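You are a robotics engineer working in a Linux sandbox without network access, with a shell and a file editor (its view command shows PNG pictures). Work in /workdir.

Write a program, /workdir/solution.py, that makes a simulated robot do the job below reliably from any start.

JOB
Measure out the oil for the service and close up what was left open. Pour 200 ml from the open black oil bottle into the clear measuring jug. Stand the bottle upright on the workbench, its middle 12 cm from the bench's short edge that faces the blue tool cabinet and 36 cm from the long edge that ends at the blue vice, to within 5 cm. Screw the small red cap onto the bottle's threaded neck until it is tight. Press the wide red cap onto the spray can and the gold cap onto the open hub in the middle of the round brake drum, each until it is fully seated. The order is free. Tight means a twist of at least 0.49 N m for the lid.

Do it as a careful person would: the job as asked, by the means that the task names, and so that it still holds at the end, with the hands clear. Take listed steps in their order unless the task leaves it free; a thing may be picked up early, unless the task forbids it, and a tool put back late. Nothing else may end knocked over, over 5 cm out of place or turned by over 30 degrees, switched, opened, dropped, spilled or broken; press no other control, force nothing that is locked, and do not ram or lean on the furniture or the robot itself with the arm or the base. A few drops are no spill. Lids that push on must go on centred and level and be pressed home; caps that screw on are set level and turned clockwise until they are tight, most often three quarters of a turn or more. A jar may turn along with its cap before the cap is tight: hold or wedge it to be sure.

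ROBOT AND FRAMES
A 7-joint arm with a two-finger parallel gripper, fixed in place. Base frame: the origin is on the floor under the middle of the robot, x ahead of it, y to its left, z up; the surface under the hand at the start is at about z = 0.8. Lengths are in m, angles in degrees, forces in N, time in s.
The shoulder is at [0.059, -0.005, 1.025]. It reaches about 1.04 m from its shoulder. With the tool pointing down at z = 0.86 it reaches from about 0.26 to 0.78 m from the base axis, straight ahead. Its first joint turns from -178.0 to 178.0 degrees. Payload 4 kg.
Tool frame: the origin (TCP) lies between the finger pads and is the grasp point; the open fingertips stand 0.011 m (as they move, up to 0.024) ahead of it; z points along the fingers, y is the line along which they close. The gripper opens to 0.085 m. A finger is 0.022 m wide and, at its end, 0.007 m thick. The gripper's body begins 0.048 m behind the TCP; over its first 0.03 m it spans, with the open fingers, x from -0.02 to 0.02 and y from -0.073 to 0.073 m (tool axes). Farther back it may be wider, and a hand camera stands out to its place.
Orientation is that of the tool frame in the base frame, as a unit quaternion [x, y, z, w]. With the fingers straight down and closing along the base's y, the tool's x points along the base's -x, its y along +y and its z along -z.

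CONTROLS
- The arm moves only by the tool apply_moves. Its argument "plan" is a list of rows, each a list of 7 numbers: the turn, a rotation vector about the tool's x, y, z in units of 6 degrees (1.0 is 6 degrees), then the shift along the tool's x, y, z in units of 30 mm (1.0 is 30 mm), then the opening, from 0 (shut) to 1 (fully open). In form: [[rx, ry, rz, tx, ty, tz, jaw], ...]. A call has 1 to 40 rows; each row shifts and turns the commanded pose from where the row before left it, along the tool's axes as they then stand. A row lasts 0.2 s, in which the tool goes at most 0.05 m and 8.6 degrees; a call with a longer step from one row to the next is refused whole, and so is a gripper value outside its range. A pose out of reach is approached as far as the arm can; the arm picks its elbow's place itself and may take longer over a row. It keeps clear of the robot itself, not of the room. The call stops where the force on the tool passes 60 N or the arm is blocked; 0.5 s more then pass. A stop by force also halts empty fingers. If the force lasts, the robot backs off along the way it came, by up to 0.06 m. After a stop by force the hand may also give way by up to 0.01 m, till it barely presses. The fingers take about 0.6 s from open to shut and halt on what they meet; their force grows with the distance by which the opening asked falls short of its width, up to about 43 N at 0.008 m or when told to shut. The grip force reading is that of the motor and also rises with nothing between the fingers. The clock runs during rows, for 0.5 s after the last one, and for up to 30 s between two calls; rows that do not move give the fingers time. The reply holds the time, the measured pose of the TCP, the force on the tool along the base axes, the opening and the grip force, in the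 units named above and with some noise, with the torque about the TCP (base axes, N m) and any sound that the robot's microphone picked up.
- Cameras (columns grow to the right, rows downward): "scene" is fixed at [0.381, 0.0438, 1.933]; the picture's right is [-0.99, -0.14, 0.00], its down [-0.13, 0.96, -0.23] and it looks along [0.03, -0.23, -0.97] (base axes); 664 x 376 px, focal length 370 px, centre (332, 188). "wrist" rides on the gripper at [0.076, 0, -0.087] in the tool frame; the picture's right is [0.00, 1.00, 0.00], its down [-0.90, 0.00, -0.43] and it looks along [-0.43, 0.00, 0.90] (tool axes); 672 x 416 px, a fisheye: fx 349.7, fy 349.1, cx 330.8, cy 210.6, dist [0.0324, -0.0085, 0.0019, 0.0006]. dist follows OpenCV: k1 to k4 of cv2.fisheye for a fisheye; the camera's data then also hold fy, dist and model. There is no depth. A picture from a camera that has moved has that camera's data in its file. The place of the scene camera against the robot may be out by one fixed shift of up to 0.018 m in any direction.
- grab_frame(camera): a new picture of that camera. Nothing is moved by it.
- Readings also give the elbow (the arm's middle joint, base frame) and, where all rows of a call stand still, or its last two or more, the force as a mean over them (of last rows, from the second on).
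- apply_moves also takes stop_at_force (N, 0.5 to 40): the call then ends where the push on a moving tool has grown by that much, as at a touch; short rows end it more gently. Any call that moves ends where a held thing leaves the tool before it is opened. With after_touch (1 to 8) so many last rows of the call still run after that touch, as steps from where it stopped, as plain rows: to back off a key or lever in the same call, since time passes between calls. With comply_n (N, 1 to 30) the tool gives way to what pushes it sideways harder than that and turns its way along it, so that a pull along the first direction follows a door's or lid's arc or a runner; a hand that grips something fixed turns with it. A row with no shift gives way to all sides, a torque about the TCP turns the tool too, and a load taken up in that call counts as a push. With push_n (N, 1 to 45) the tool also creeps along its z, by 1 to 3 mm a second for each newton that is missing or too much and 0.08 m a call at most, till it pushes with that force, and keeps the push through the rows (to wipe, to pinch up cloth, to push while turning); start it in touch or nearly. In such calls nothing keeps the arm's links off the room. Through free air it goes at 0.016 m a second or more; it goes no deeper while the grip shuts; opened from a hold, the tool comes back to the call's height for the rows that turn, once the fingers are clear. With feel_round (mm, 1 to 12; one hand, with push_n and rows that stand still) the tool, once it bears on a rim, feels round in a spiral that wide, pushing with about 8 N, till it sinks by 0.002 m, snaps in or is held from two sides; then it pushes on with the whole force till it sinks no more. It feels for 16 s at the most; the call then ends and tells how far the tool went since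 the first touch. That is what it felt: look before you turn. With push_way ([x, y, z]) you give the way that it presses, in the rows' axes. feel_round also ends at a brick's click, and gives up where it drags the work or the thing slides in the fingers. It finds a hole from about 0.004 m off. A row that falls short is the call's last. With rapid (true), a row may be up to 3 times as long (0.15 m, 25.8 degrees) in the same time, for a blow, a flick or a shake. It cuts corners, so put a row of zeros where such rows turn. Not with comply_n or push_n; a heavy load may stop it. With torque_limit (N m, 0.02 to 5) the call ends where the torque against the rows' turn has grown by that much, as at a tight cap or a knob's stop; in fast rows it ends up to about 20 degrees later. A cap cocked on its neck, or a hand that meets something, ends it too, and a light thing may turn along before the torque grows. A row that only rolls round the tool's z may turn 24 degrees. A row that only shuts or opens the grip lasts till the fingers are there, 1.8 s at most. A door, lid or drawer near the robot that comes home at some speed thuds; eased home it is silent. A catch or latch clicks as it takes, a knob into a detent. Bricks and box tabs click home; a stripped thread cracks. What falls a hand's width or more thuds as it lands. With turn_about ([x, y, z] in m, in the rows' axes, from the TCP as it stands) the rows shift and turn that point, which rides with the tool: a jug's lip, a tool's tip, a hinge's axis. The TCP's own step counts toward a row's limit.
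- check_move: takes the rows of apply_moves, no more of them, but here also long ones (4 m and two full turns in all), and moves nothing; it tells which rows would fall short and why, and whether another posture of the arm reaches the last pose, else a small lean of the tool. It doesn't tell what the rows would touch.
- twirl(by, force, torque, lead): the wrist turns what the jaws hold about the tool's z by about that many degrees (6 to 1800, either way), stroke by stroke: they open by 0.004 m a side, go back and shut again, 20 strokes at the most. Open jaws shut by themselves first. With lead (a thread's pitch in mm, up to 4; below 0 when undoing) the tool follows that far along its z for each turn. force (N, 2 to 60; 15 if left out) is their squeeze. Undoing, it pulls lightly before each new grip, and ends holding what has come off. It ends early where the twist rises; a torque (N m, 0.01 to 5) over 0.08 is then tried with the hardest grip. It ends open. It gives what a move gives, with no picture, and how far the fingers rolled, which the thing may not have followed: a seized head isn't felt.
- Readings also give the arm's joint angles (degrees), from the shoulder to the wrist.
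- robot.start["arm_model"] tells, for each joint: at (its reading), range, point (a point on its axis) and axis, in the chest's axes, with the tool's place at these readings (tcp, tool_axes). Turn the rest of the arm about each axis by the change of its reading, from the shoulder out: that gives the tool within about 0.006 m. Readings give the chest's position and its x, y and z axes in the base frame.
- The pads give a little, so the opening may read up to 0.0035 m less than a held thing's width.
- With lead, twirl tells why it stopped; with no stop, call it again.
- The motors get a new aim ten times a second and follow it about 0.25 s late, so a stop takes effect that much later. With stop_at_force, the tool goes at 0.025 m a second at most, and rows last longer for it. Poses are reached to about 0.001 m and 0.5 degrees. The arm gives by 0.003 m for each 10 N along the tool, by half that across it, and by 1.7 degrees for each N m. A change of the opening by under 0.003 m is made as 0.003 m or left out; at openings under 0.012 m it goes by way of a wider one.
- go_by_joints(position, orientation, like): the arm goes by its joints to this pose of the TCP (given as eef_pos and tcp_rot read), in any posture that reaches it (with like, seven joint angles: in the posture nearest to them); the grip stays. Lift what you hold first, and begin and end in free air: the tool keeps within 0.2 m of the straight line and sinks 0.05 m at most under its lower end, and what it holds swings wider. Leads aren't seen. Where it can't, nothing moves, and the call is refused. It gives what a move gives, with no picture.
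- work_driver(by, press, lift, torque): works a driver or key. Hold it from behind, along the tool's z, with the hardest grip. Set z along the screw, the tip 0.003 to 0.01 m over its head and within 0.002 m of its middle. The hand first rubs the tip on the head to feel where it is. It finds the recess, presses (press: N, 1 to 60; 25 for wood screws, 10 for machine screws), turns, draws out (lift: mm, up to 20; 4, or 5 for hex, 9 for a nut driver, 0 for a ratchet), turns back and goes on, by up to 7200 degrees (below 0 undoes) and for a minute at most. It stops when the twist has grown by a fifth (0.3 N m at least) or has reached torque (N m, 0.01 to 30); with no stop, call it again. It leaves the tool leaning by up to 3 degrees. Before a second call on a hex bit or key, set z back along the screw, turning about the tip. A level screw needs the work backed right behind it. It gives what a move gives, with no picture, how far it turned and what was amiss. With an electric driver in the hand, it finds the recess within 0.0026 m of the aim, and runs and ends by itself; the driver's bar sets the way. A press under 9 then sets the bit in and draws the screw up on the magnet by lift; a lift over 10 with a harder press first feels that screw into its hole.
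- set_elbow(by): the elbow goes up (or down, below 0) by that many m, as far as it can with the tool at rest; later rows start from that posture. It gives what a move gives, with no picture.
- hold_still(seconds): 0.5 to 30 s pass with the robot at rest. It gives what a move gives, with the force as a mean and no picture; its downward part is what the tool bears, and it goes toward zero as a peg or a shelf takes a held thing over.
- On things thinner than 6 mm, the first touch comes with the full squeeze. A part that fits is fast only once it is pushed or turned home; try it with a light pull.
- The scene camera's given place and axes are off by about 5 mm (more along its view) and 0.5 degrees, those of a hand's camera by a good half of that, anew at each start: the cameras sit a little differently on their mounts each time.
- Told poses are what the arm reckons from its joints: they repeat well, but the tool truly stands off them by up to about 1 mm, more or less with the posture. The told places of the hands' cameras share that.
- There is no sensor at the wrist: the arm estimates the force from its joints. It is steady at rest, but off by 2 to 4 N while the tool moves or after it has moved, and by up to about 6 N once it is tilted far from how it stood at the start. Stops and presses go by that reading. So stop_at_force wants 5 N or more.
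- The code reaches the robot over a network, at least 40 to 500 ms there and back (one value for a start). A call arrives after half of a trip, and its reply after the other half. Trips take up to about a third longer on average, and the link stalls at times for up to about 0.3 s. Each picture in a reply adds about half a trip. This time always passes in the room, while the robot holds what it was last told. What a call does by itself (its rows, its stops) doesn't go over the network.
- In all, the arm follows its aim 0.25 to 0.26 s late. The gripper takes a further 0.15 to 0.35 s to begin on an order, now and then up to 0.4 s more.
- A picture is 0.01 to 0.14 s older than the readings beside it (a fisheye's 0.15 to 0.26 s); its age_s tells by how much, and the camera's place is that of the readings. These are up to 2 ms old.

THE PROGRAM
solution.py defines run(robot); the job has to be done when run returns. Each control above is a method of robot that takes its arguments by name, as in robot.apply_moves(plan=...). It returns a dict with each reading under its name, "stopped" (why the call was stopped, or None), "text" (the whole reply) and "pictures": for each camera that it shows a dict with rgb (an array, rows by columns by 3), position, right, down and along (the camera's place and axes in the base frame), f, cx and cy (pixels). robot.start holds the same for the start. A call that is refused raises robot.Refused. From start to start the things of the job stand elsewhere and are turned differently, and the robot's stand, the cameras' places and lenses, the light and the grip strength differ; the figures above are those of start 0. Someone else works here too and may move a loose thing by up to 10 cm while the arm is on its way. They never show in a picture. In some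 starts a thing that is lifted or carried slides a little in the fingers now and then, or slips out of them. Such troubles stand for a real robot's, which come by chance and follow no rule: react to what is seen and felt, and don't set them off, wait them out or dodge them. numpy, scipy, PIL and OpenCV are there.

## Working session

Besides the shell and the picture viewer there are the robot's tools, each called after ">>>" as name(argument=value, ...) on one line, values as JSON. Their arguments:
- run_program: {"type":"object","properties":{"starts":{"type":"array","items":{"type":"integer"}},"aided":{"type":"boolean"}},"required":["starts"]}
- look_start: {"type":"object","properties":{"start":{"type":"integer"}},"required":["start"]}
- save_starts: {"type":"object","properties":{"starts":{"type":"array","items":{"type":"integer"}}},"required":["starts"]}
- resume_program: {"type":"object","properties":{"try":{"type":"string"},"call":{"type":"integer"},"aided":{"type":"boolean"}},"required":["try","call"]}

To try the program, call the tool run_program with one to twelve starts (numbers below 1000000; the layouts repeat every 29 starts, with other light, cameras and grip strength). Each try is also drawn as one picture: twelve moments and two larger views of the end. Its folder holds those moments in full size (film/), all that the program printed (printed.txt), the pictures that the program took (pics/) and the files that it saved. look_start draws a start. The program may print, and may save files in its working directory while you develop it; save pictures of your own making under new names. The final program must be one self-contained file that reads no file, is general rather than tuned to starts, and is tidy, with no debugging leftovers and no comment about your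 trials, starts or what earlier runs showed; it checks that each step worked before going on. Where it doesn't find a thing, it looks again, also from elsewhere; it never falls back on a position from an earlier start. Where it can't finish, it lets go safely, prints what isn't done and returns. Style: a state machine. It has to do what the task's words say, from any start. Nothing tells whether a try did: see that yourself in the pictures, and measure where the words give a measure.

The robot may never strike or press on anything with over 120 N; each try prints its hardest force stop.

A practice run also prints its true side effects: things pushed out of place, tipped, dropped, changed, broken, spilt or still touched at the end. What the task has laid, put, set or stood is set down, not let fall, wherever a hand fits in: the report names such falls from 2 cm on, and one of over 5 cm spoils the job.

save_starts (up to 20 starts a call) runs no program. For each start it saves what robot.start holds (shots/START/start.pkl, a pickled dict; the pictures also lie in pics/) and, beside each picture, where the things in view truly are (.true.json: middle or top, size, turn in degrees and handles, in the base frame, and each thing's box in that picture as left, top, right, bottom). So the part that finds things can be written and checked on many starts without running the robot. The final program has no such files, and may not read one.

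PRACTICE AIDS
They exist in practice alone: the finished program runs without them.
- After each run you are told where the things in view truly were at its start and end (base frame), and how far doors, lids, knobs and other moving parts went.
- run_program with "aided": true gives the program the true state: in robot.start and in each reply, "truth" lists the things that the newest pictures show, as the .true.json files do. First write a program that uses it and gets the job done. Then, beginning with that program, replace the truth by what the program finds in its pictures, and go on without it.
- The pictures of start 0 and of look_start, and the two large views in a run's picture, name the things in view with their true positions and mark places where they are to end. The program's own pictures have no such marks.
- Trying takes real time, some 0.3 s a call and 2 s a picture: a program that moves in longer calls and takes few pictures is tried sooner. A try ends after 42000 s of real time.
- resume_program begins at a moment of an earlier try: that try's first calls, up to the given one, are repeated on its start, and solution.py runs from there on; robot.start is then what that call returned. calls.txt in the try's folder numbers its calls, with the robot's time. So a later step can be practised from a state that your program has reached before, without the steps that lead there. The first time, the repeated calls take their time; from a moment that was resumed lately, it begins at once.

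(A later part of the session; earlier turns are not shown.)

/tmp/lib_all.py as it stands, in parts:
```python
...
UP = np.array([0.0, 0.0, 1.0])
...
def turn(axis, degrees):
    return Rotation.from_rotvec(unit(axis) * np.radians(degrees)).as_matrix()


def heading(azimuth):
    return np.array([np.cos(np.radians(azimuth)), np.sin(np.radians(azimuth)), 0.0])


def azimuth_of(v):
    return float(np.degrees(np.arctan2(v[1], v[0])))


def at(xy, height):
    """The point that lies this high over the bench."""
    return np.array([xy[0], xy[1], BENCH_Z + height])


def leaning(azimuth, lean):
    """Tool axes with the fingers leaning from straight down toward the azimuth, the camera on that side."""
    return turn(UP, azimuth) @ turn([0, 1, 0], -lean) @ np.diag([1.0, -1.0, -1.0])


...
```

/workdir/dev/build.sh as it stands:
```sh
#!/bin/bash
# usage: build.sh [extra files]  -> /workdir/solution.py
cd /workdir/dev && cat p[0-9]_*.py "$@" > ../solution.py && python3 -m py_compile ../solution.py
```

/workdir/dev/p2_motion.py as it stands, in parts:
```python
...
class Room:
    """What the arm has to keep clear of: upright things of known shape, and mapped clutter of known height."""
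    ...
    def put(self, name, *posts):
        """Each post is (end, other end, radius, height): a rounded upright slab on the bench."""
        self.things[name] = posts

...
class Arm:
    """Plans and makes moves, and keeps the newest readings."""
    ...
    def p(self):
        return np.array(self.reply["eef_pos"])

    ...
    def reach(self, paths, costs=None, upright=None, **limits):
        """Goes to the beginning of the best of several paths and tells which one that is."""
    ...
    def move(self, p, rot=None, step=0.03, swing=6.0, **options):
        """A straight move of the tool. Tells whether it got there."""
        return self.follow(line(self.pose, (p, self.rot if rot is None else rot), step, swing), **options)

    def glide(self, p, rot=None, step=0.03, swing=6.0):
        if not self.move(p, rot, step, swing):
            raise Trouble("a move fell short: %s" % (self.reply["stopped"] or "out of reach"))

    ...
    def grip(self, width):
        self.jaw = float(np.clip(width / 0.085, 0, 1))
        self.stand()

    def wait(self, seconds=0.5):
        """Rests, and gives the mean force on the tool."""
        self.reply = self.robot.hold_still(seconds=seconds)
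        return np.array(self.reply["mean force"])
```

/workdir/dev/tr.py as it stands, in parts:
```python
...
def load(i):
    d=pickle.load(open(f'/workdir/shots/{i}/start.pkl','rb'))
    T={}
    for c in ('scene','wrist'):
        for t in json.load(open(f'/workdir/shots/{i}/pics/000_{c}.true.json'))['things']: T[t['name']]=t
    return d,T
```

```bash
cd /workdir; cat dev/p1_geometry.py dev/p2_motion.py dev/p3_view.py
```

```text
"""Service job at the workbench: measure out 200 ml of oil, stand the bottle at its place, fit three caps.

The job is a state machine (class Job). Below it lie a motion layer (Kinematics, Room, Arm) and a vision layer
(View, Eye and the find_* / fit_* functions). Lengths are in m, angles in degrees, joint angles in radians.
"""
import cv2
import numpy as np
from scipy import ndimage, optimize
from scipy.spatial.transform import Rotation

UP = np.array([0.0, 0.0, 1.0])
BENCH_Z = 0.8


class Trouble(Exception):
    """A step did not work out; the state machine decides how to go on."""


# ---------------------------------------------------------------------------------------------------- geometry

def unit(v):
    v = np.asarray(v, float)
    return v / np.linalg.norm(v, axis=-1, keepdims=True)


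def turn(axis, degrees):
    return Rotation.from_rotvec(unit(axis) * np.radians(degrees)).as_matrix()


def heading(azimuth):
    return np.array([np.cos(np.radians(azimuth)), np.sin(np.radians(azimuth)), 0.0])


def azimuth_of(v):
    return float(np.degrees(np.arctan2(v[1], v[0])))


def at(xy, height):
    """The point that lies this high over the bench."""
    return np.array([xy[0], xy[1], BENCH_Z + height])


def leaning(azimuth, lean):
    """Tool axes with the fingers leaning from straight down toward the azimuth, the camera on that side."""
    return turn(UP, azimuth) @ turn([0, 1, 0], -lean) @ np.diag([1.0, -1.0, -1.0])


def angle_between(a, b):
    return float(np.degrees(Rotation.from_matrix(a.T @ b).magnitude()))


def line(start, end, step=0.03, swing=6.0):
    """Evenly spaced poses from one pose (left out) to another."""
    (p0, r0), (p1, r1) = start, end
    spin = Rotation.from_matrix(r0.T @ r1).as_rotvec()
    n = max(1, int(np.ceil(max(np.linalg.norm(p1 - p0) / step, np.degrees(np.linalg.norm(spin)) / swing))))
    return [(p0 + (p1 - p0) * k / n, r0 @ Rotation.from_rotvec(spin * k / n).as_matrix()) for k in range(1, n + 1)]


def circle(radius, count=72):
    a = np.linspace(0, 2 * np.pi, count, endpoint=False)
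    return radius * np.stack([np.cos(a), np.sin(a), 0 * a], 1)


# ------------------------------------------------------------------------------------------------------ motion

def mirrored(balls):
    return [(x, s * y, z, r) for x, y, z, r in balls for s in ((1, -1) if y else (1,))]


# The hand as balls (x, y, z, radius) in the tool frame.
FINGER_BALLS = np.array(mirrored([(0, 0.046, 0.002, 0.011), (0, 0.048, -0.018, 0.013)]))
HAND_BALLS = np.array(mirrored([
    (0, 0.055, -0.045, 0.02), (0, 0.055, -0.075, 0.02), (0, 0.05, -0.1, 0.018), (0, 0.02, -0.078, 0.028),
    (0, 0, -0.115, 0.04), (0, 0, -0.15, 0.04), (0, 0, -0.19, 0.04), (0, 0, -0.23, 0.042), (0, 0, -0.27, 0.047),
    (0.083, 0, -0.104, 0.022), (0.062, 0.03, -0.156, 0.025), (0.062, 0, -0.156, 0.025),
    (-0.038, 0, -0.105, 0.022), (-0.038, 0, -0.125, 0.022)]))
NO_BALLS = np.zeros((0, 4))
# The post on the robot's stand, and the head that it carries.
POST_XY, POST_RADIUS = np.array([-0.04, 0.17]), 0.045
HEAD_AT, HEAD_RADIUS = np.array([-0.04, 0.17, 1.5]), 0.11


class Kinematics:
    """Forward and inverse kinematics for whole batches of postures."""

    def __init__(self, start):
        model = start["arm_model"]
        axes, origin = np.array(start["chest axes"]).T, np.array(start["chest position"])
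        self.rest = np.radians(model["at"])
        self.low, self.high = np.radians(model["range"]).T
        self.points = np.array(model["point"]) @ axes.T + origin
        self.axes = unit(np.array(model["axis"]) @ axes.T)
        self.tcp = axes @ np.array(model["tcp"]) + origin
        self.tool = Rotation.from_matrix(axes @ np.array(model["tool_axes"]).T).as_matrix()
        self.cross = np.array([np.cross(np.eye(3), a) for a in self.axes])

    def forward(self, q):
        """TCP, tool axes, joint points and joint axes of each posture."""
        change = np.atleast_2d(q) - self.rest
        rot, shift = np.tile(np.eye(3), (len(change), 1, 1)), np.zeros((len(change), 3))
        points, axes = np.empty((2, len(change), 7, 3))
        for i, k in enumerate(self.cross):
            points[:, i], axes[:, i] = rot @ self.points[i] + shift, rot @ self.axes[i]
            a = change[:, i, None, None]
            rot = rot @ (np.eye(3) + np.sin(a) * k + (1 - np.cos(a)) * (k @ k))
            shift = points[:, i] - rot @ self.points[i]
        return rot @ self.tcp + shift, rot @ self.tool, points, axes

    def inverse(self, p, rot, q, rounds=40):
        """Postures that reach the poses with the elbow swung as in the seeds q, and whether each one does."""
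        q = np.array(np.atleast_2d(q), float)
        swing = q[:, 2].copy()
        for k in range(rounds + 1):
            tcp, tool, points, axes = self.forward(q)
            spin = Rotation.from_matrix(rot @ tool.transpose(0, 2, 1)).as_rotvec()
            error = np.concatenate([p - tcp, 0.3 * spin], 1)
            if k == rounds:
                return q, np.linalg.norm(error, axis=1) < 0.001
            jac = np.concatenate([np.cross(axes, tcp[:, None] - points), 0.3 * axes], 2).transpose(0, 2, 1)
            damping = (1e-4 + 0.05 * (error ** 2).sum(1))[:, None, None] * np.eye(6)
            inverse = np.linalg.solve(jac @ jac.transpose(0, 2, 1) + damping, jac).transpose(0, 2, 1)
            step = (inverse @ error[..., None])[..., 0]
            if k < rounds - 4:
                ease = np.maximum(0, self.low + 0.3 - q) - np.maximum(0, q - self.high + 0.3)
                ease[:, 2] += 0.3 * (swing - q[:, 2])
                step += ease - (inverse @ (jac @ ease[..., None]))[..., 0]
            step /= np.maximum(1, np.abs(step).max(1) / 0.4)[:, None]
            q = np.clip(q + step, self.low + 0.04, self.high - 0.04)

    def strain(self, q):
        """How awkward postures are: joints near their ends, the elbow swung out or behind the shoulder."""
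        near = np.maximum(0, 0.35 - np.minimum(q - self.low, self.high - q))
        return 12 * (near ** 2).sum(-1) + 0.5 * q[..., 2] ** 2 + np.minimum(0, q[..., 1] + 0.3) ** 2

    def seeds(self, p):
        facing = np.arctan2(p[1], p[0] - self.points[0, 0])
        wrists = [(0, 0.9, 0, 0), (0, -0.7, 0, 0), (0, 0.9, 2, 0), (0, 0.9, -2, 0)]
        wrists += [(s * 1.5, b * 1.2, -s * b * 1.2, s * b * 0.6) for s in (1, -1) for b in (1, -1)]
        return np.array([[facing + aside + 0.7 * q3, 0.5, q3, 1.7, q5, q6, q7]
                         for q5, q6, q7, aside in wrists for q3 in (0, 0.7, -0.7)])


class Room:
    """What the arm has to keep clear of: upright things of known shape, and mapped clutter of known height."""

    def __init__(self):
        self.things = {}
        self.layers = []

    def put(self, name, *posts):
        """Each post is (end, other end, radius, height): a rounded upright slab on the bench."""
        self.things[name] = posts

    def gap(self, centres, radii, skip=(), ground=BENCH_Z):
        """Least distance of the balls (last axis) from the bench and from what stands on it."""
        xy, z = centres[..., :2], centres[..., 2]
        walls = [(grid.read(distance, xy), height) for grid, distance, height in self.layers]
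        for name, posts in self.things.items():
            for a, b, radius, height in posts if name not in skip else ():
                along = np.clip((xy - a) @ (b - a) / max((b - a) @ (b - a), 1e-9), 0, 1)
                walls.append((np.linalg.norm(xy - a - along[..., None] * (b - a), axis=-1) - radius, height))
        least = z - ground
        for aside, height in walls:
            above = z - BENCH_Z - height
            outside = np.hypot(np.maximum(aside, 0), np.maximum(above, 0))
            least = np.minimum(least, outside + np.minimum(np.maximum(aside, above), 0))
        return (least - radii).min(-1)


class Arm:
    """Plans and makes moves, and keeps the newest readings."""

    def __init__(self, robot, room):
        self.robot, self.room = robot, room
        self.kin = Kinematics(robot.start)
        self.reply = robot.start
        self.jaw = 1.0
        self.load = NO_BALLS
        self.random = np.random.default_rng(0)

    @property
    def p(self):
        return np.array(self.reply["eef_pos"])

    @property
    def rot(self):
        return Rotation.from_quat(self.reply["tcp_rot"]).as_matrix()

    @property
    def pose(self):
        return self.p, self.rot

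    @property
    def q(self):
        return np.radians(self.reply["joint angles"])

    @property
    def width(self):
        return self.reply["gripper_width"]

    # Planning

    def clearance(self, q, skip=(), load=None):
        """Least distance of the arm, the hand and its load from the room and from the robot itself."""
        load = self.load if load is None else load
        tcp, tool, points, _ = self.kin.forward(q)

        def placed(balls):
            return tcp[:, None] + balls[:, :3] @ tool.transpose(0, 2, 1)

        share = np.linspace(0, 1, 7)[:, None]
        upper = points[:, 1, None] * (1 - share) + points[:, 3, None] * share
        lower = points[:, 3, None] * (1 - share) + points[:, 5, None] * share
        body = np.concatenate([placed(HAND_BALLS), upper[:, 2:], lower], 1)
        radii = np.concatenate([HAND_BALLS[:, 3], np.full(12, 0.06)])
        front = np.concatenate([FINGER_BALLS, load])
        least = np.minimum(self.room.gap(body, radii, skip), self.room.gap(placed(front), front[:, 3], skip, 0.0))
        post = np.minimum(np.linalg.norm(body[..., :2] - POST_XY, axis=-1) - POST_RADIUS,
                          np.linalg.norm(body - HEAD_AT, axis=-1) - HEAD_RADIUS) - radii
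        hand = np.concatenate([HAND_BALLS, front])
        trunk = np.concatenate([upper[:, :5], points[:, 1, None] - np.outer([0.08, 0.16, 0.24], UP)], 1)
        own = np.linalg.norm(placed(hand)[:, :, None] - trunk[:, None], axis=-1) - hand[:, 3, None] - 0.065
        behind = body[..., 0].min(1) + 0.25
        return np.min([least, post.min(1), own.min((1, 2)), behind], 0)

    def postures(self, poses):
        """All postures found for each pose: their joint angles and the index of their pose."""
        seeds = [self.kin.seeds(p) for p, _ in poses]
        index = np.repeat(np.arange(len(poses)), len(seeds[0]))
        places, axes = (np.array(part)[index] for part in zip(*poses))
        q, reached = self.kin.inverse(places, axes, np.concatenate(seeds))
        fresh = np.zeros(len(q), bool)
        fresh[np.unique(np.column_stack([index, np.round(q * 2)]), axis=0, return_index=True)[1]] = True
        return q[reached & fresh], index[reached & fresh]

    def options(self, paths, skip=(), load=None, wanted=0.03, least=0.008):
        """Ways to follow equally long paths of poses, best first: (cost, index of the path, first posture)."""
        q, index = self.postures([path[0] for path in paths])
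        first, strain, gap = q, np.zeros(len(q)), np.ones(len(q))
        for k in range(len(paths[0])):
            if not len(q):
                return []
            places, axes = (np.array(part) for part in zip(*(paths[i][k] for i in index)))
            after, reached = self.kin.inverse(places, axes, q, 10)
            gap = np.minimum(gap, self.clearance(after, skip, load))
            strain = np.maximum(strain, self.kin.strain(after))
            good = reached & (gap > least) & (np.abs(after - q).max(1) < 1.0)
            q, index, first, strain, gap = after[good], index[good], first[good], strain[good], gap[good]
        cost = strain + 2 * (np.maximum(0, wanted - gap) / wanted) ** 2 + 0.08 * np.abs(first - self.q).sum(1)
        return [(cost[i], index[i], first[i]) for i in np.argsort(cost)]

    def route(self, goal, upright=None):
        """Postures to pass on the way to a goal. An upright axis of the tool frame stays near the vertical."""
        start = self.q
        share = np.linspace(0, 1, 25)[:, None, None]
        ends = self.clearance(np.array([start, goal])) - 0.003

        def passable(near, far, gap):
            q = (near * (1 - share) + far * share).reshape(-1, 7)
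            tcp, tool = self.kin.forward(q)[:2]
            away = np.linalg.norm(tcp - self.kin.forward(near)[0], axis=1)
            good = self.clearance(q) > np.minimum(0.035, gap + 0.15 * away)
            if upright is not None:
                good &= (tool @ upright)[:, 2] > np.cos(np.radians(28))
            return good.reshape(len(share), -1).all(0)

        half = ((start + goal) / 2)[None]
        if passable(start, half, ends[0])[0] and passable(goal, half, ends[1])[0]:
            return [goal]
        for spread in (0.2, 0.35, 0.5, 0.7, 1.0):
            mix = self.random.uniform(0, 1, (300, 1))
            vias = start * mix + goal * (1 - mix) + self.random.normal(0, spread, (300, 7)) * [1, 1, 0.3, 1, 1, 1, 1]
            vias = np.clip(vias, self.kin.low + 0.15, self.kin.high - 0.15)
            vias = vias[self.clearance(vias) > 0.04]
            for end, gap in zip((start, goal), ends):
                vias = vias[passable(end, vias, gap)] if len(vias) else vias
            if len(vias):
                length = np.linalg.norm(vias - start, axis=1) + np.linalg.norm(vias - goal, axis=1)
                return [vias[np.argmin(length + self.kin.strain(vias))], goal]
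        return None

    def hops(self, start, end):
        """A straight way in joint space, cut into pieces along which the tool goes nearly straight."""
        tcp = self.kin.forward(np.linspace(start, end, 9))[0]
        if np.linalg.norm(tcp - np.linspace(tcp[0], tcp[-1], 9), axis=1).max() < 0.04:
            return [end]
        return self.hops(start, (start + end) / 2) + self.hops((start + end) / 2, end)

    # Moving

    def travel(self, goal, upright=None):
        """Goes to a posture by the joints. Tells whether it got there."""
        way = self.route(goal, upright)
        if way is None:
            return False
        for a, b in zip([self.q] + way, way):
            for q in self.hops(a, b):
                tcp, tool = self.kin.forward(q)[:2]
                try:
                    self.reply = self.robot.go_by_joints(position=tcp[0].tolist(), like=np.degrees(q).tolist(),
                                                         orientation=Rotation.from_matrix(tool[0]).as_quat().tolist())
                except self.robot.Refused:
                    return False
                if self.reply["stopped"]:
                    raise Trouble("the arm was stopped on its way: " + self.reply["stopped"])
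        return True

    def reach(self, paths, costs=None, upright=None, **limits):
        """Goes to the beginning of the best of several paths and tells which one that is."""
        options = self.options(paths, **limits)
        if costs is not None:
            options.sort(key=lambda option: option[0] + costs[option[1]])
        for _, index, q in options[:8]:
            if self.travel(q, upright):
                return index
        raise Trouble("no way found for the arm")

    def rows(self, poses):
        rows = []
        for (p0, r0), (p1, r1) in zip([self.pose] + poses, poses):
            spin = Rotation.from_matrix(r0.T @ r1).as_rotvec(degrees=True)
            rows.append([*(spin / 6).tolist(), *(r0.T @ (p1 - p0) / 0.03).tolist(), self.jaw])
        return rows

    def can_follow(self, poses):
        return "would fall short" not in self.robot.check_move(plan=self.rows(poses))["text"]

    def follow(self, poses, **options):
        for k in range(0, len(poses), 40):
            self.reply = self.robot.apply_moves(plan=self.rows(poses[k:k + 40]), **options)
            if self.reply["stopped"]:
                return False
        return np.linalg.norm(self.p - poses[-1][0]) < 0.005 and angle_between(self.rot, poses[-1][1]) < 3

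    def move(self, p, rot=None, step=0.03, swing=6.0, **options):
        """A straight move of the tool. Tells whether it got there."""
        return self.follow(line(self.pose, (p, self.rot if rot is None else rot), step, swing), **options)

    def glide(self, p, rot=None, step=0.03, swing=6.0):
        if not self.move(p, rot, step, swing):
            raise Trouble("a move fell short: %s" % (self.reply["stopped"] or "out of reach"))

    def stand(self, rows=1, **options):
        self.reply = self.robot.apply_moves(plan=[[0, 0, 0, 0, 0, 0, self.jaw]] * rows, **options)

    def grip(self, width):
        self.jaw = float(np.clip(width / 0.085, 0, 1))
        self.stand()

    def wait(self, seconds=0.5):
        """Rests, and gives the mean force on the tool."""
        self.reply = self.robot.hold_still(seconds=seconds)
        return np.array(self.reply["mean force"])


# ------------------------------------------------------------------------------------------------------ vision

CAMERA_AT = np.array([0.0761, 0.0, -0.0865])
CAMERA_SLANT = 25.5
CAMERA_AXES = np.array([[0.0, 1, 0], [-1, 0, 0], [0, 0, 1]]) @ turn([0, 1, 0], CAMERA_SLANT)


def camera_pose(place, azimuth, lean):
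    """The tool's pose that puts the hand's camera at a place, looking down and by lean toward the azimuth."""
    rot = leaning(azimuth, lean + CAMERA_SLANT)
    return place - rot @ CAMERA_AT, rot


def fingertip(width):
    """How far the fingertips stand ahead of the TCP at this opening."""
    return 0.0247 - 0.057 * (1 - np.sqrt(1 - ((width / 2 - 0.0053) / 0.057) ** 2))


def sample(image, uv):
    """The picture's values at these pixels (an array of any shape by 2)."""
    flat = np.nan_to_num(uv).astype(np.float32).reshape(-1, uv.shape[-2], 2)
    values = cv2.remap(image, flat, None, cv2.INTER_LINEAR, borderMode=cv2.BORDER_CONSTANT)
    return values.reshape(uv.shape[:-1] + image.shape[2:])


def ramp(value, low, high):
    return np.clip((value - low) / (high - low), 0, 1)


class Grid:
    """A square map of the bench's plane: rows follow y, columns follow x."""

    def __init__(self, centre, half, cell):
        count = int(round(half / cell))
        self.cell, self.size = cell, 2 * count + 1
        self.corner = np.asarray(centre[:2], float) - count * cell

    def points(self, height):
        y, x = np.mgrid[:self.size, :self.size] * self.cell
        return np.stack([x + self.corner[0], y + self.corner[1], np.full(x.shape, BENCH_Z + height)], -1)

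    def read(self, values, xy):
        index = (xy - self.corner) / self.cell
        return ndimage.map_coordinates(values, [index[..., 1], index[..., 0]], order=1, mode="nearest")

    def peak(self, values):
        row, column = np.unravel_index(np.argmax(values), values.shape)
        return self.corner + self.cell * np.array([column, row]), float(values[row, column])


class Lens:
    """The hand camera's fisheye model, in the camera's axes."""

    def __init__(self, picture):
        self.focal = np.array([picture["f"], picture["fy"]])
        self.centre = np.array([picture["cx"], picture["cy"]])
        self.bend = np.array([*picture["dist"][::-1], 1.0])
        self.shape = picture["rgb"].shape[:2]

    def pixel(self, points):
        off = np.hypot(points[..., 0], points[..., 1]) + 1e-12
        angle = np.arctan2(off, points[..., 2])
        return points[..., :2] * (angle * np.polyval(self.bend, angle ** 2) / off)[..., None] * self.focal + self.centre

    def ray(self, pixels):
        flat = (np.asarray(pixels, float) - self.centre) / self.focal
        angle = bent = np.linalg.norm(flat, axis=-1, keepdims=True) + 1e-12
        for _ in range(6):
            angle = bent / np.polyval(self.bend, angle ** 2)
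        return np.concatenate([flat * np.sin(angle) / bent, np.cos(angle)], -1)


def pad_outline():
    """Points on the edges of the open finger pads that stand against the background, and their directions."""
    share = np.linspace(0.2, 0.8, 14)[:, None]
    points, ways = [], []
    for side in (1, -1):
        corners = np.array([[0.011, 0.0495, 0.011], [0.011, 0.0426, 0.011], [-0.011, 0.0426, 0.011],
                            [-0.011, 0.0426, -0.026]]) * [1, side, 1]
        for a, b in zip(corners, corners[1:]):
            points.append(a + share * (b - a))
            ways.append(np.tile(side * unit(b - a), (len(share), 1)))
    return np.concatenate(points), np.concatenate(ways)


def mount_shift(lens, pictures):
    """How far the camera sits off its stated place (camera axes), from where the open fingers show."""
    grey = np.mean([picture["rgb"].mean(2) for picture in pictures], 0).astype(np.float32)
    grey = cv2.GaussianBlur(grey, (0, 0), 0.7)
    points, ways = pad_outline()
    points, ways = (points - CAMERA_AT) @ CAMERA_AXES.T, ways @ CAMERA_AXES.T
    outward = unit(lens.pixel(points + 1e-4 * ways) - lens.pixel(points)) @ np.array([[0, 1], [-1, 0]])

    def contrast(shifts, span):
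        uv = lens.pixel(points - shifts[:, None])
        return (sample(grey, uv + span * outward) - sample(grey, uv - span * outward)).mean(1)

    best = np.zeros(3)
    for step, span in ((0.0006, 1.5), (0.00015, 1.0), (0.00004, 1.0)):
        shifts = best + step * np.mgrid[-12:13, -12:13, -12:13].reshape(3, -1).T
        best = shifts[np.argmax(contrast(shifts, span))]
    return best
```

```bash
cd /workdir/dev; for f in lib.py tr.py mont.py pk.py cam0.py x_survey.py x_t.py exp3.py; do echo "== $f"; cat $f; done; python3 -c "
import json
print(json.dumps(json.load(open('/workdir/shots/0/pics/000_scene.true.json')))[:3500])" 2>/dev/null || ls ../shots/0 ../shots/0/pics
```

```text
== lib.py
import glob,pickle,json,sys,time
def loadlib(g,extra=()):
    src=''.join(open(f).read() for f in sorted(glob.glob('/workdir/dev/p[0-9]_*.py'))+list(extra))
    open('/tmp/lib_all.py','w').write(src)
    exec(compile(src,'/tmp/lib_all.py','exec'),g)
class Still:
    class Refused(Exception): pass
    def __init__(s,i): s.start=pickle.load(open(f'/workdir/shots/{i}/start.pkl','rb'))
== tr.py
import json,pickle,numpy as np
def load(i):
    d=pickle.load(open(f'/workdir/shots/{i}/start.pkl','rb'))
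    T={}
    for c in ('scene','wrist'):
        for t in json.load(open(f'/workdir/shots/{i}/pics/000_{c}.true.json'))['things']: T[t['name']]=t
    return d,T
== mont.py
import cv2, numpy as np, sys
def mont(files, cols, out, scale=1.0, labels=None):
    ims=[]
    for i,f in enumerate(files):
        im=cv2.imread(f) if isinstance(f,str) else f.copy()
        if scale!=1: im=cv2.resize(im,None,fx=scale,fy=scale,interpolation=cv2.INTER_AREA if scale<1 else cv2.INTER_CUBIC)
        if labels: cv2.putText(im,str(labels[i]),(4,18),0,0.6,(0,255,255),2)
        ims.append(im)
    h=max(i.shape[0] for i in ims); w=max(i.shape[1] for i in ims)
    rows=(len(ims)+cols-1)//cols
    M=np.zeros((rows*h,cols*w,3),np.uint8)
    for i,im in enumerate(ims):
        M[(i//cols)*h:(i//cols)*h+im.shape[0],(i%cols)*w:(i%cols)*w+im.shape[1]]=im
    cv2.imwrite(out,M)
if __name__=='__main__':
    for k in range(0,30,10):
        r=range(k,k+10) 
    for k,r in enumerate([range(0,12),range(12,24),range(24,36)]):
        mont([f'shots/{i}/pics/000_scene.png' for i in r],3,f'dev/m_scene{k}.png',labels=list(r))
        mont([f'shots/{i}/pics/000_wrist.png' for i in r],3,f'dev/m_wrist{k}.png',labels=list(r))
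== pk.py
import pickle,cv2,numpy as np,sys
from mont import mont
def ld(run,n): return pickle.load(open(f'/workdir/runs/{run}/{n}.pkl','rb'))
def im(run,n): return np.ascontiguousarray(ld(run,n)['pic']['rgb'][...,::-1])
if __name__=='__main__':
    run=sys.argv[1]; cols=int(sys.argv[2]); ns=sys.argv[3:]
    mont([im(run,n) for n in ns],cols,'/workdir/dev/v.png',labels=ns)
== cam0.py
import numpy as np, cv2
class View:
    def __init__(s,pic):
        s.rgb=pic['rgb']; s.c=np.array(pic['position'],float); s.M=np.array([pic['right'],pic['down'],pic['along']],float)
        s.f=np.array([pic['f'],pic.get('fy',pic['f'])]); s.pp=np.array([pic['cx'],pic['cy']]); s.k=pic.get('dist') if pic.get('model')=='fisheye' else None
    def project(s,P):
        X=(np.asarray(P,float)-s.c)@s.M.T
        if s.k is None: return X[...,:2]/X[...,2:]*s.f+s.pp
        r=np.hypot(X[...,0],X[...,1])+1e-12; t=np.arctan2(r,X[...,2]); t2=t*t; k=s.k
        return X[...,:2]*(t*(1+t2*(k[0]+t2*(k[1]+t2*(k[2]+t2*k[3]))))/r)[...,None]*s.f+s.pp
    def ray(s,uv):
        m=(np.asarray(uv,float)-s.pp)/s.f
        if s.k is None: d=np.concatenate([m,np.ones(m.shape[:-1]+(1,))],-1)
        else:
            td=np.linalg.norm(m,axis=-1)+1e-12; t=td.copy(); k=s.k
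            for _ in range(8): t2=t*t; t=td/(1+t2*(k[0]+t2*(k[1]+t2*(k[2]+t2*k[3]))))
            d=np.concatenate([m*(np.sin(t)/td)[...,None],np.cos(t)[...,None]],-1)
        d=d@s.M; return d/np.linalg.norm(d,axis=-1,keepdims=True)
    def plane(s,uv,z):
        d=s.ray(uv); return s.c+d*((z-s.c[2])/d[...,2])[...,None]
def circ(c,r,z,n=72):
    a=np.linspace(0,2*np.pi,n,endpoint=False); return np.stack([c[0]+r*np.cos(a),c[1]+r*np.sin(a),np.full(n,z)],1)
def zoom(v,box,k,curves=()):
    x0,y0,x1,y1=box; im=cv2.resize(np.ascontiguousarray(v.rgb[y0:y1,x0:x1,::-1]),None,fx=k,fy=k,interpolation=cv2.INTER_CUBIC)
    for P in curves:
        for u in v.project(P): cv2.circle(im,(int(round((u[0]-x0+0.5)*k-0.5)),int(round((u[1]-y0+0.5)*k-0.5))),1,(0,255,0),-1)
    return im
== x_survey.py
import pickle, time
def run(robot):
    room=Room(); arm=Arm(robot,room); out=[]; T={}
    def snap(tag):
        arm.wait(0.5); r=robot.grab_frame(camera='wrist')
        out.append({'tag':tag,'pic':r['pictures']['wrist'],'p':arm.p,'R':arm.rot,'truth':r.get('truth'),'w':arm.width})
        for t in r.get('truth') or []:
            n=t['name']
            if n=='lid': n='small' if t['size'][0]<0.05 else 'wide'
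            T[n]=t
    sc=robot.start['pictures']['scene']; aim=sc['position']+sc['along']*(BENCH_Z-sc['position'][2])/sc['along'][2]
    a0=azimuth_of(aim)
    room.put('all',(aim[:2],aim[:2],2.0,0.225))
    for r,da,h,lean in ((0.42,-22,0.56,-8),(0.42,22,0.56,-8),(0.62,20,0.52,0),(0.6,0,0.5,8),(0.62,-20,0.52,0)):
        alt=[(dr,dh,dl,dd) for dr,dh,dl,dd in ((0,0,0,0),(0.05,0,-4,0),(0.05,-0.06,-4,0),(0.08,-0.1,-6,0),(0.05,-0.05,-4,-10))]
        i=arm.reach([[camera_pose(at((r+dr)*heading(a0+da+dd),h+dh),a0+da+dd,lean+dl)] for dr,dh,dl,dd in alt],costs=np.arange(5)*0.5); snap('survey'); print(i,end=' ')
    pickle.dump(out,open('data.pkl','wb'))
    print(len(T))
== x_t.py
def run(robot):
    room=Room(); arm=Arm(robot,room)
    room.put('all',(np.zeros(2),np.zeros(2),2.0,0.225))
    for az in (61,50,40,55,61,70,85):
        pose=camera_pose(at(.42*heading(az),.56),az,-8)
        o=arm.options([[pose]]); q=o[0][2]
        print(az,np.round(np.degrees(q)),'hops',len(arm.hops(arm.q,q)),np.round(arm.kin.forward(q)[2][0,[3,5]],3).tolist())
        try:
            arm.reply=robot.go_by_joints(position=pose[0].tolist(),like=np.degrees(q).tolist(),orientation=Rotation.from_matrix(pose[1]).as_quat().tolist()); print('  ok',arm.reply['joint angles'])
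        except robot.Refused as e:
            print('  refused',e); print('  ',robot.check_move(plan=arm.rows(line(arm.pose,pose)))['text'])
== exp3.py
def rot(axis,deg): return Rot.from_rotvec(unit(axis)*np.radians(deg)).as_matrix()
def lean(az,pitch):
    a,e=np.radians(az),np.radians(pitch)
    return frame([np.cos(a)*np.cos(e),np.sin(a)*np.cos(e),-np.sin(e)],[np.cos(a)*np.sin(e),np.sin(a)*np.sin(e),np.cos(e)])
def run(robot):
    a=A(robot); K=Kin(robot.start)
    def go(p,R,tag='',q=None):
        p=np.array(p,float); q=K.solve(p,R) if q is None else q; print(tag,'plan',None if q is None else np.round(q,1))
        if q is None: return False
        try: a.joints(p,R,q)
        except robot.Refused as e: print('refused',e); return False
        a.show('  at'); return True
    def bt(r):
        for t in r.get('truth') or []:
            if 'bottle' in t['name'] or 'jug' in t['name']: print('   ',{k:v for k,v in t.items() if k not in('size','box')})
    B=np.array([.354,.281,0.8]); J=np.array([.357,.444,0.8]); az=-7
    u=np.array([np.cos(np.radians(az)),np.sin(np.radians(az)),0]); Z=np.array([0,0,1.])
    go([0.5,0.0,1.25],lean(0,60),'a')
    go([0.45,0.3,1.25],lean(30,50),'b')
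    R=lean(az,20); g=B-0.03*u+0.11*Z; pre=g-0.06*R[:,2]
    go(pre+[0.1,0.1,0.28],lean(15,40),'c')
    go(pre+[0,0,0.2],R,'d')
    a.move(pre,R); a.show('pre'); a.hold(0.5); a.snap('pre')
    a.move(g,R,step=0.02); a.show('g'); a.hold(1); a.show('still')
    a.grip(0); a.hold(1); a.show('shut'); bt(a.snap('shut'))
    a.move(g+0.02*Z,R,step=0.01); a.hold(1); a.show('lift'); bt(a.snap('lift'))
    for k in range(3):
        a.last=robot.apply_moves(plan=[[0,0,0,0,0,0,0]]*3); a.show('zero'); 
    print(a.last['text'])
    a.move(g+0.2*Z,R,step=0.02); a.hold(1); a.show('up'); bt(a.snap('up'))
    def pose(psi,th,side):
        # bottle frame: u forward, v left, w up; tips toward -side*v
        Rb=rot(Z,psi)@rot([1,0,0],side*th)
        way=rot(Z,psi)@np.array([0,-side,0.])
        lipb=np.array([0,-side*0.016,0.223])
        h=np.interp(th,[0,30,50,70,100],[0.25,0.19,0.125,0.07,0.05])
        back=np.interp(th,[0,30,50,100],[0.12,0.05,0.015,0.015])
        lip=J+Z*(0.145+h*(1 if th>0 else 1))-way*back
        return lip+Rb@(np.array([-0.03,0,0.11])-lipb),Rb@lean(0,20)
    psi=25; side=-1
    a.move(*pose(psi,0,side),step=0.02,turn=4); a.show('over'); bt(a.snap('over')); a.snap('over_s','scene')
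    a.follow([pose(psi,t,side) for t in range(2,42,2)]); a.show('40')
    for th in range(43,86,3):
        a.follow([pose(psi,t,side) for t in (th-2,th-1,th)])
        out=[]
        for k in range(3):
            a.hold(1); out.append(a.last['force'])
        print(th,a.last['time'],out,a.last['mean force'],a.last['torque'],a.last['joint angles'],[l for l in a.last['text'].split('\n') if 'sound' in l or 'hear' in l])
        bt(a.snap(f's{th}','scene'))
    a.snap('tilted')
    a.follow([pose(psi,t,side) for t in range(82,-1,-2)]); a.show('back'); bt(a.snap('back'))
    a.move(g+0.2*Z,R,step=0.02,turn=4); a.move(g+0.01*Z,R,step=0.02); a.hold(1); a.show('low'); bt(a.snap('low'))
    a.move(g-0.01*Z,R,step=0.002,stop_at_force=6); a.show('down'); a.grip(1); a.move(pre,R); bt(a.snap('done'))
    a.move(pre+[0,0,0.2],R); a.move(pre+[0,0.17,0.2],R)
    a.move(*look_pose(J+[0,0,0.05],0.24,-5,28)); a.hold(0.5); a.snap('jug1')
    a.move(a.p+[0,0,0.2]); a.move(*look_pose(J+[0,0,0.05],0.24,80,50)); a.hold(0.5); a.snap('jug2')
{"time_s": 0.0, "things": [{"name": "motor oil bottle", "centre": [0.397, 0.014, 0.911], "size": [0.117, 0.058, 0.223], "yaw": 45.0, "tilt": 0, "foot_top_z": [0.8, 1.023], "box": [306, 242, 348, 281]}, {"name": "measuring jug", "centre": [0.591, -0.133, 0.872], "size": [0.173, 0.12, 0.145], "yaw": -31.0, "tilt": 0, "foot_top_z": [0.8, 0.945], "handles": [[0.66, -0.175, 0.88]], "box": [242, 179, 292, 226]}, {"name": "workbench top", "top": [0.552, -0.226, 0.8], "size": [0.58, 0.52], "yaw": 135.0}, {"name": "penetrating oil can", "centre": [0.61, -0.374, 0.881], "size": [0.066, 0.066, 0.162], "yaw": 79.0, "tilt": 0, "foot_top_z": [0.8, 0.961], "box": [262, 109, 289, 145]}, {"name": "brake drum", "centre": [0.433, -0.663, 0.834], "size": [0.188, 0.188, 0.068],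 "yaw": 7.0, "tilt": 0, "foot_top_z": [0.8, 0.868], "box": [316, 33, 371, 88]}, {"name": "spark plug", "centre": [0.361, -0.332, 0.843], "size": [0.02, 0.02, 0.066], "yaw": 149.0, "tilt": 0, "foot_top_z": [0.81, 0.876]}, {"name": "mower cylinder head", "centre": [0.361, -0.332, 0.818], "size": [0.114, 0.104, 0.035], "yaw": 149.0, "tilt": 0, "foot_top_z": [0.8, 0.835]}, {"name": "lid", "centre": [0.24, -0.368, 0.811], "size": [0.04, 0.04, 0.022], "yaw": 135.0, "tilt": 0, "foot_top_z": [0.8, 0.822]}]}
```

View /workdir/start0/pics/000_scene.png

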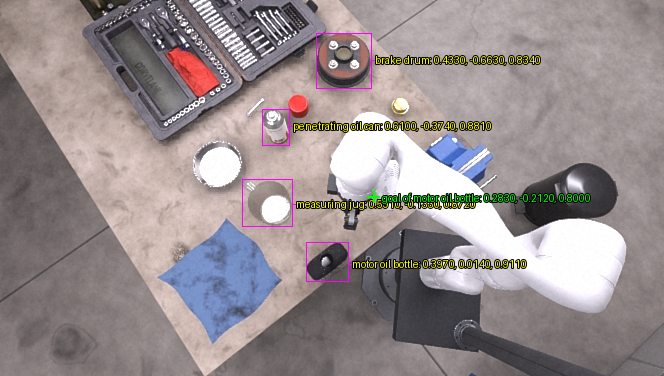

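View /workdir/start0/pics/000_wrist.png

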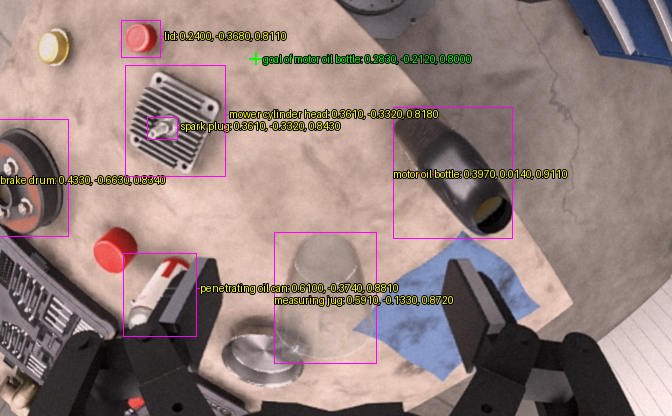

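```bash
cd /workdir/dev; ls ../runs/004_start4/*.pkl ../runs/005_start4/*.pkl | xargs -n1 basename | tr '\n' ' '; python3 pk.py 005_start4 2 can_side can_obl drum_obl drum_side; cp v.png v2.png; python3 pk.py 004_start4 2 lid_top2 gold_top2 red_top2 bottle_top2
```

```text
bottle_top.pkl bottle_top2.pkl can_top.pkl can_top2.pkl drum_top.pkl drum_top2.pkl first.pkl gold_top.pkl gold_top2.pkl jug_top.pkl jug_top2.pkl lid_top.pkl lid_top2.pkl red_top.pkl red_top2.pkl scene.pkl bottle_wide.pkl can_obl.pkl can_side.pkl drum_obl.pkl drum_side.pkl hand_shut.pkl hand_side.pkl hand_top.pkl jug_side.pkl shut.pkl 
```

View /workdir/dev/v2.png

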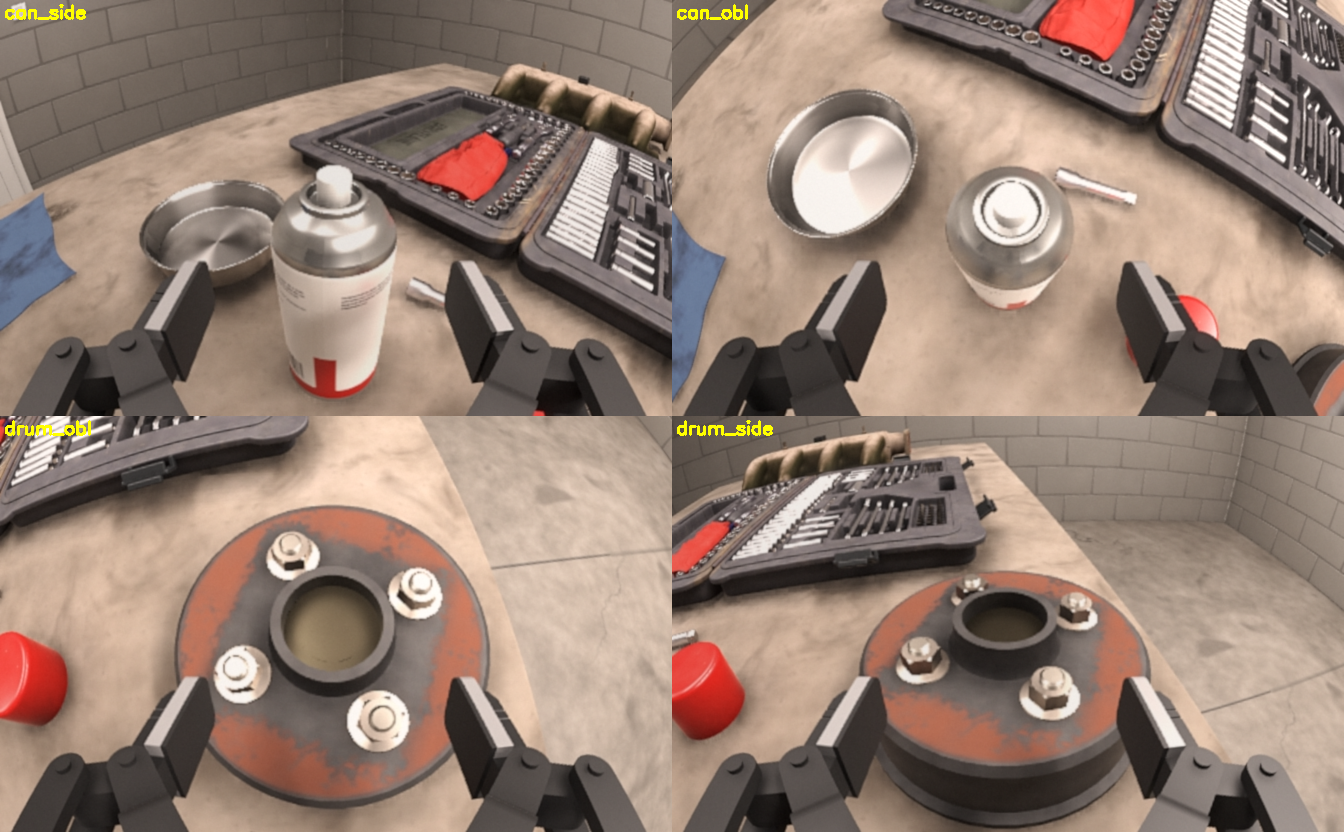

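View /workdir/dev/v.png

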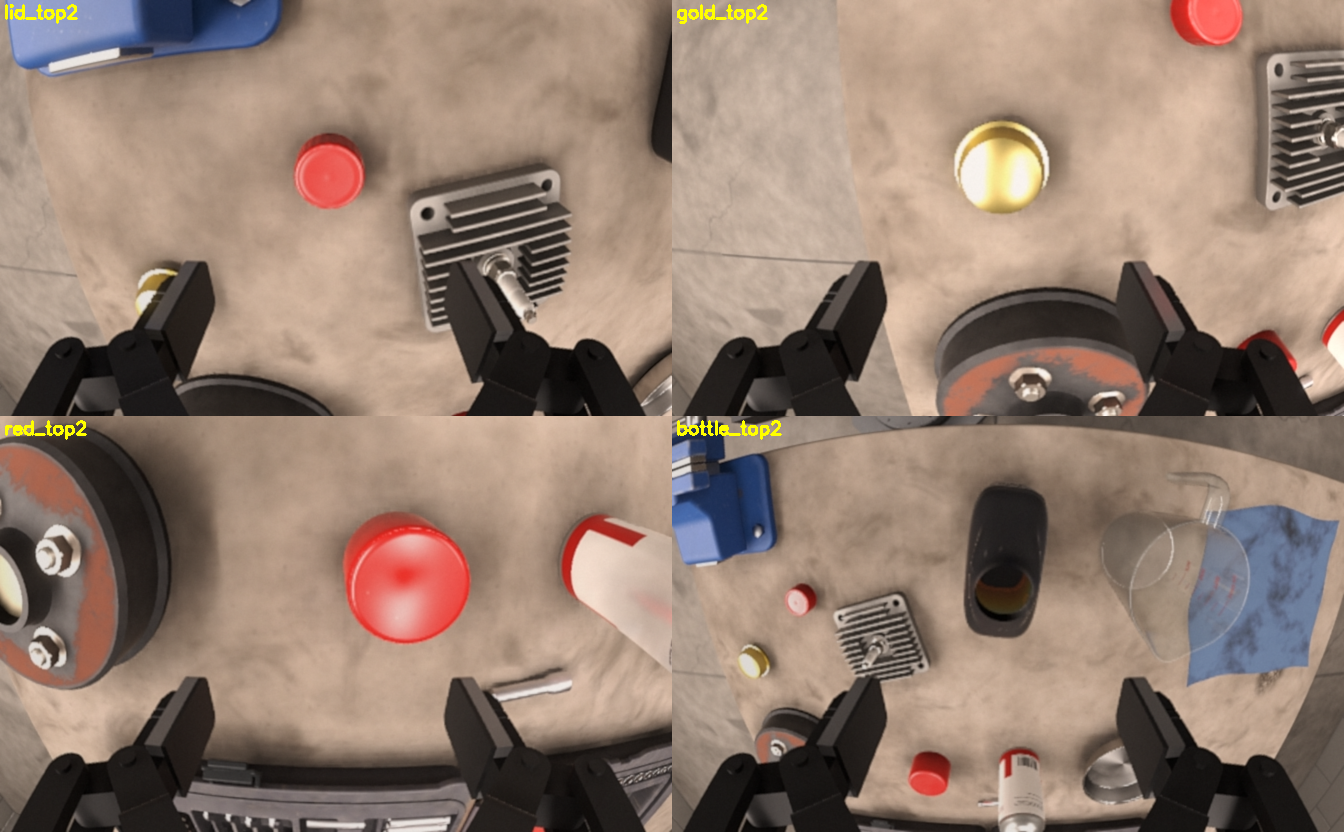

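```bash
cd /workdir/dev; cat > mklay.py <<'EOF'
import json,glob,pickle,numpy as np
L={}
def key(t):
    n=t['name']
    if n=='lid': return 'small' if t['size'][0]<0.05 else 'wide'
    return {'motor oil bottle':'bottle','measuring jug':'jug','workbench top':'bench','penetrating oil can':'can','brake drum':'drum','mower cylinder head':'head'}.get(n,n)
for i in range(40):
    for c in ('scene','wrist'):
        for t in json.load(open(f'/workdir/shots/{i}/pics/000_{c}.true.json'))['things']:
            t.pop('box',None); L.setdefault(i%29,{})[key(t)]=t
for f in glob.glob('/workdir/runs/01*_start*/data.pkl')+glob.glob('/workdir/runs/008_start*/data.pkl'):
    i=int(f.split('start')[1].split('/')[0])%29
    for d in pickle.load(open(f,'rb'))[:5]:
        for t in d['truth'] or []:
            t.pop('box',None); L[i].setdefault(key(t),t)
names=sorted({n for l in L.values() for n in l}); print(names)
for n in names: print(n,[i for i in L if n not in L[i]])
print(L[0])
json.dump(L,open('layouts.json','w'))
EOF
python3 mklay.py
```

```text
['bench', 'bottle', 'can', 'drum', 'grease cap', 'head', 'jug', 'small', 'spark plug', 'vice jaw', 'vice screw bar', 'wheel nut', 'wide']
bench [18]
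bottle []
can []
drum []
grease cap [3, 7, 10, 11, 12, 13, 14, 16, 18, 19, 20, 22, 24, 26, 27, 28]
head [9, 10, 11, 12, 14, 16, 20, 24, 25, 26, 27]
jug []
small [11, 12, 13, 14, 19, 24, 26, 27]
spark plug [9, 10, 11, 12, 14, 16, 20, 24, 25, 26, 27]
vice jaw [11, 12, 13, 14, 19, 22, 24, 26, 28]
vice screw bar [0, 11, 12, 13, 14, 19, 22, 24, 26, 28]
wheel nut [3, 5, 7, 9, 10, 11, 12, 13, 14, 16, 18, 19, 20, 22, 24, 25, 26, 27, 28]
wide [1, 3, 4, 5, 7, 8, 9, 10, 11, 12, 13, 14, 15, 16, 17, 18, 19, 20, 22, 23, 24, 25, 26, 27, 28]
{'bottle': {'name': 'motor oil bottle', 'centre': [0.397, 0.014, 0.911], 'size': [0.117, 0.058, 0.223], 'yaw': 45.0, 'tilt': 0, 'foot_top_z': [0.8, 1.023]}, 'jug': {'name': 'measuring jug', 'centre': [0.591, -0.133, 0.872], 'size': [0.173, 0.12, 0.145], 'yaw': -31.0, 'tilt': 0, 'foot_top_z': [0.8, 0.945], 'handles': [[0.66, -0.175, 0.88]]}, 'bench': {'name': 'workbench top', 'top': [0.552, -0.226, 0.8], 'size': [0.58, 0.52], 'yaw': 135.0}, 'can': {'name': 'penetrating oil can', 'centre': [0.61, -0.374, 0.881], 'size': [0.066, 0.066, 0.162], 'yaw': 79.0, 'tilt': 0, 'foot_top_z': [0.8, 0.961]}, 'drum': {'name': 'brake drum', 'centre': [0.433, -0.663, 0.834], 'size': [0.188, 0.188, 0.068], 'yaw': 7.0, 'tilt': 0, 'foot_top_z': [0.8, 0.868]}, 'spark plug': {'name': 'spark plug', 'centre': [0.361, -0.332, 0.843], 'size': [0.02, 0.02, 0.066], 'yaw': 149.0, 'tilt': 0, 'foot_top_z': [0.81, 0.876]}, 'head': {'name': 'mower cylinder head', 'centre': [0.361, -0.332, 0.818], 'size': [0.114, 0.104, 0.035], 'yaw': 149.0, 'tilt': 0, 'foot_top_z': [0.8, 0.835]}, 'small': {'name': 'lid', 'centre': [0.24, -0.368, 0.811], 'size': [0.04, 0.04, 0.022], 'yaw': 135.0, 'tilt': 0, 'foot_top_z': [0.8, 0.822]}, 'wide': {'name': 'lid', 'centre': [0.559, -0.474, 0.823], 'size':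 [0.066, 0.066, 0.046], 'yaw': 135.0, 'tilt': 0, 'foot_top_z': [0.8, 0.845]}, 'vice jaw': {'name': 'vice jaw', 'centre': [0.028, -0.311, 0.87], 'moves': 'slides', 'axis': [-0.71, 0.71, 0.0], 'now': -0.0, 'shut_open': [0.0, 0.08]}, 'wheel nut': {'name': 'wheel nut', 'centre': [0.394, -0.632, 0.856], 'size': [0.03, 0.03, 0.012], 'yaw': 7.0, 'tilt': 0, 'foot_top_z': [0.85, 0.862]}, 'grease cap': {'name': 'grease cap', 'centre': [0.226, -0.523, 0.815], 'size': [0.056, 0.056, 0.03], 'yaw': 135.0, 'tilt': 0, 'foot_top_z': [0.8, 0.83]}}
```

```bash
cd /workdir/dev; cat > x_truth.py <<'EOF'

import json, os, pickle, time
def layout(i=None):
    if i is None: i=int(os.getcwd().split('start')[-1].split('_')[0].split('/')[0])
    L=json.load(open('/workdir/dev/layouts.json'))[str(i%29)]
    if 'bench' in L: o=np.array(L['bench']['top'][:2]); yaw=L['bench']['yaw']
    else:
        yaw=L['small']['yaw']; o=np.array(L['small']['centre'][:2])-(turn(UP,yaw)@[0.12,0.32,0])[:2]
    B=lambda x,y:o+(turn(UP,yaw)@[x,y,0])[:2]
    T={k:np.array(L[n]['centre'][:2]) if n in L else B(*c) for k,n,c in (('small','small',(.12,.32)),('gold','grease cap',(.02,.44)),('wide','wide',(-.18,.17)),('head','head',(.06,.21)),('can','can',0),('drum','drum',0),('bottle','bottle',0),('jugbox','jug',0))}
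    T.update(goal=B(.2,.18),vice=B(.31,.43),corner=B(.32,.54),yaw=yaw,bottle_yaw=L['bottle']['yaw'],drum_yaw=L['drum']['yaw'],jug_yaw=L['jug']['yaw'],B=B)
    T['jug']=T['jugbox']-0.013*heading(T['jug_yaw'])[:2]
    return T
def true_room(T):
    room=Room(); u=heading(T['bottle_yaw'])[:2]*0.03
    room.put('bottle',(T['bottle']-u,T['bottle']+u,0.03,0.223))
    for n,r,h in (('jug',0.09,0.145),('can',0.033,0.161),('drum',0.094,0.068),('head',0.07,0.076),('vice',0.12,0.15),('small',0.02,0.022),('gold',0.028,0.03),('wide',0.033,0.046)):
        room.put(n,(T[n],T[n],r,h))
    return room
def snap(robot,arm,tag,show=()):
    arm.wait(0.5); r=robot.grab_frame(camera='wrist')
    pickle.dump({'tag':tag,'pic':r['pictures']['wrist'],'p':arm.p,'R':arm.rot,'truth':r.get('truth'),'w':arm.width},open(tag+'.pkl','wb'))
    for t in r.get('truth') or []:
        if any(s in t['name'] for s in show): print('   ',tag,t['name'],t.get('centre'),t.get('size'),'yaw',t.get('yaw'),'tilt',t.get('tilt'),t.get('foot_top_z'))
    return r
def tell(arm,tag):
    r=arm.reply; extra=[l for l in r['text'].split('\n') if l.split(':')[0].strip() not in ('time','eef_pos','tcp_rot','force','torque','gripper_width','grasp_force','joint angles','elbow','chest position','chest axes','mean force')]
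    print(tag,'t%.1f'%r['time'],r['eef_pos'],'F',r.get('mean force',r['force']),'T',r['torque'],'w',r['gripper_width'],r['grasp_force'],r['stopped'],' | '.join(extra)[:400])
EOF
cat > exp5.py <<'EOF'
def run(robot):
    T=layout(); room=true_room(T); arm=Arm(robot,room)
    for cap,seat,hold,top,d in (('gold','drum',0.022,0.068,0.051),('wide','can',0.028,0.13,0.066)):
        lean=35
        R=leaning(azimuth_of(T[cap]),lean); g=at(T[cap],hold)
        arm.reach([[(g+0.12*UP,R),(g,R)]],skip=(cap,),least=0.0); snap(robot,arm,cap+'_pre')
        arm.glide(g,R,0.02); arm.grip(0); arm.wait(0.5); tell(arm,'gripped')
        arm.glide(g+0.1*UP); snap(robot,arm,cap+'_held',('lid','grease')); room.things.pop(cap)
        R=leaning(azimuth_of(T[seat]),lean); g=at(T[seat],hold+top)
        arm.reach([[(g+0.1*UP,R),(g+0.02*UP,R)]],skip=(seat,),least=0.0); snap(robot,arm,cap+'_over',('lid','grease'))
        arm.glide(g+0.012*UP,R,0.02); arm.wait(0.5); tell(arm,'near')
        for k in range(16):
            arm.move(g+(0.012-0.002*(k+1))*UP,R); f=arm.wait(0.5); tell(arm,'  foot %.4f'%(arm.p[2]-hold-0.8))
            if abs(f[2])>45: break
        snap(robot,arm,cap+'_pressed',('lid','grease','can','drum'))
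        arm.grip(1); arm.glide(arm.p+0.08*UP); snap(robot,arm,cap+'_free',('lid','grease','can','drum'))
EOF
./build.sh x_truth.py exp5.py
```

```text
(no output)
```

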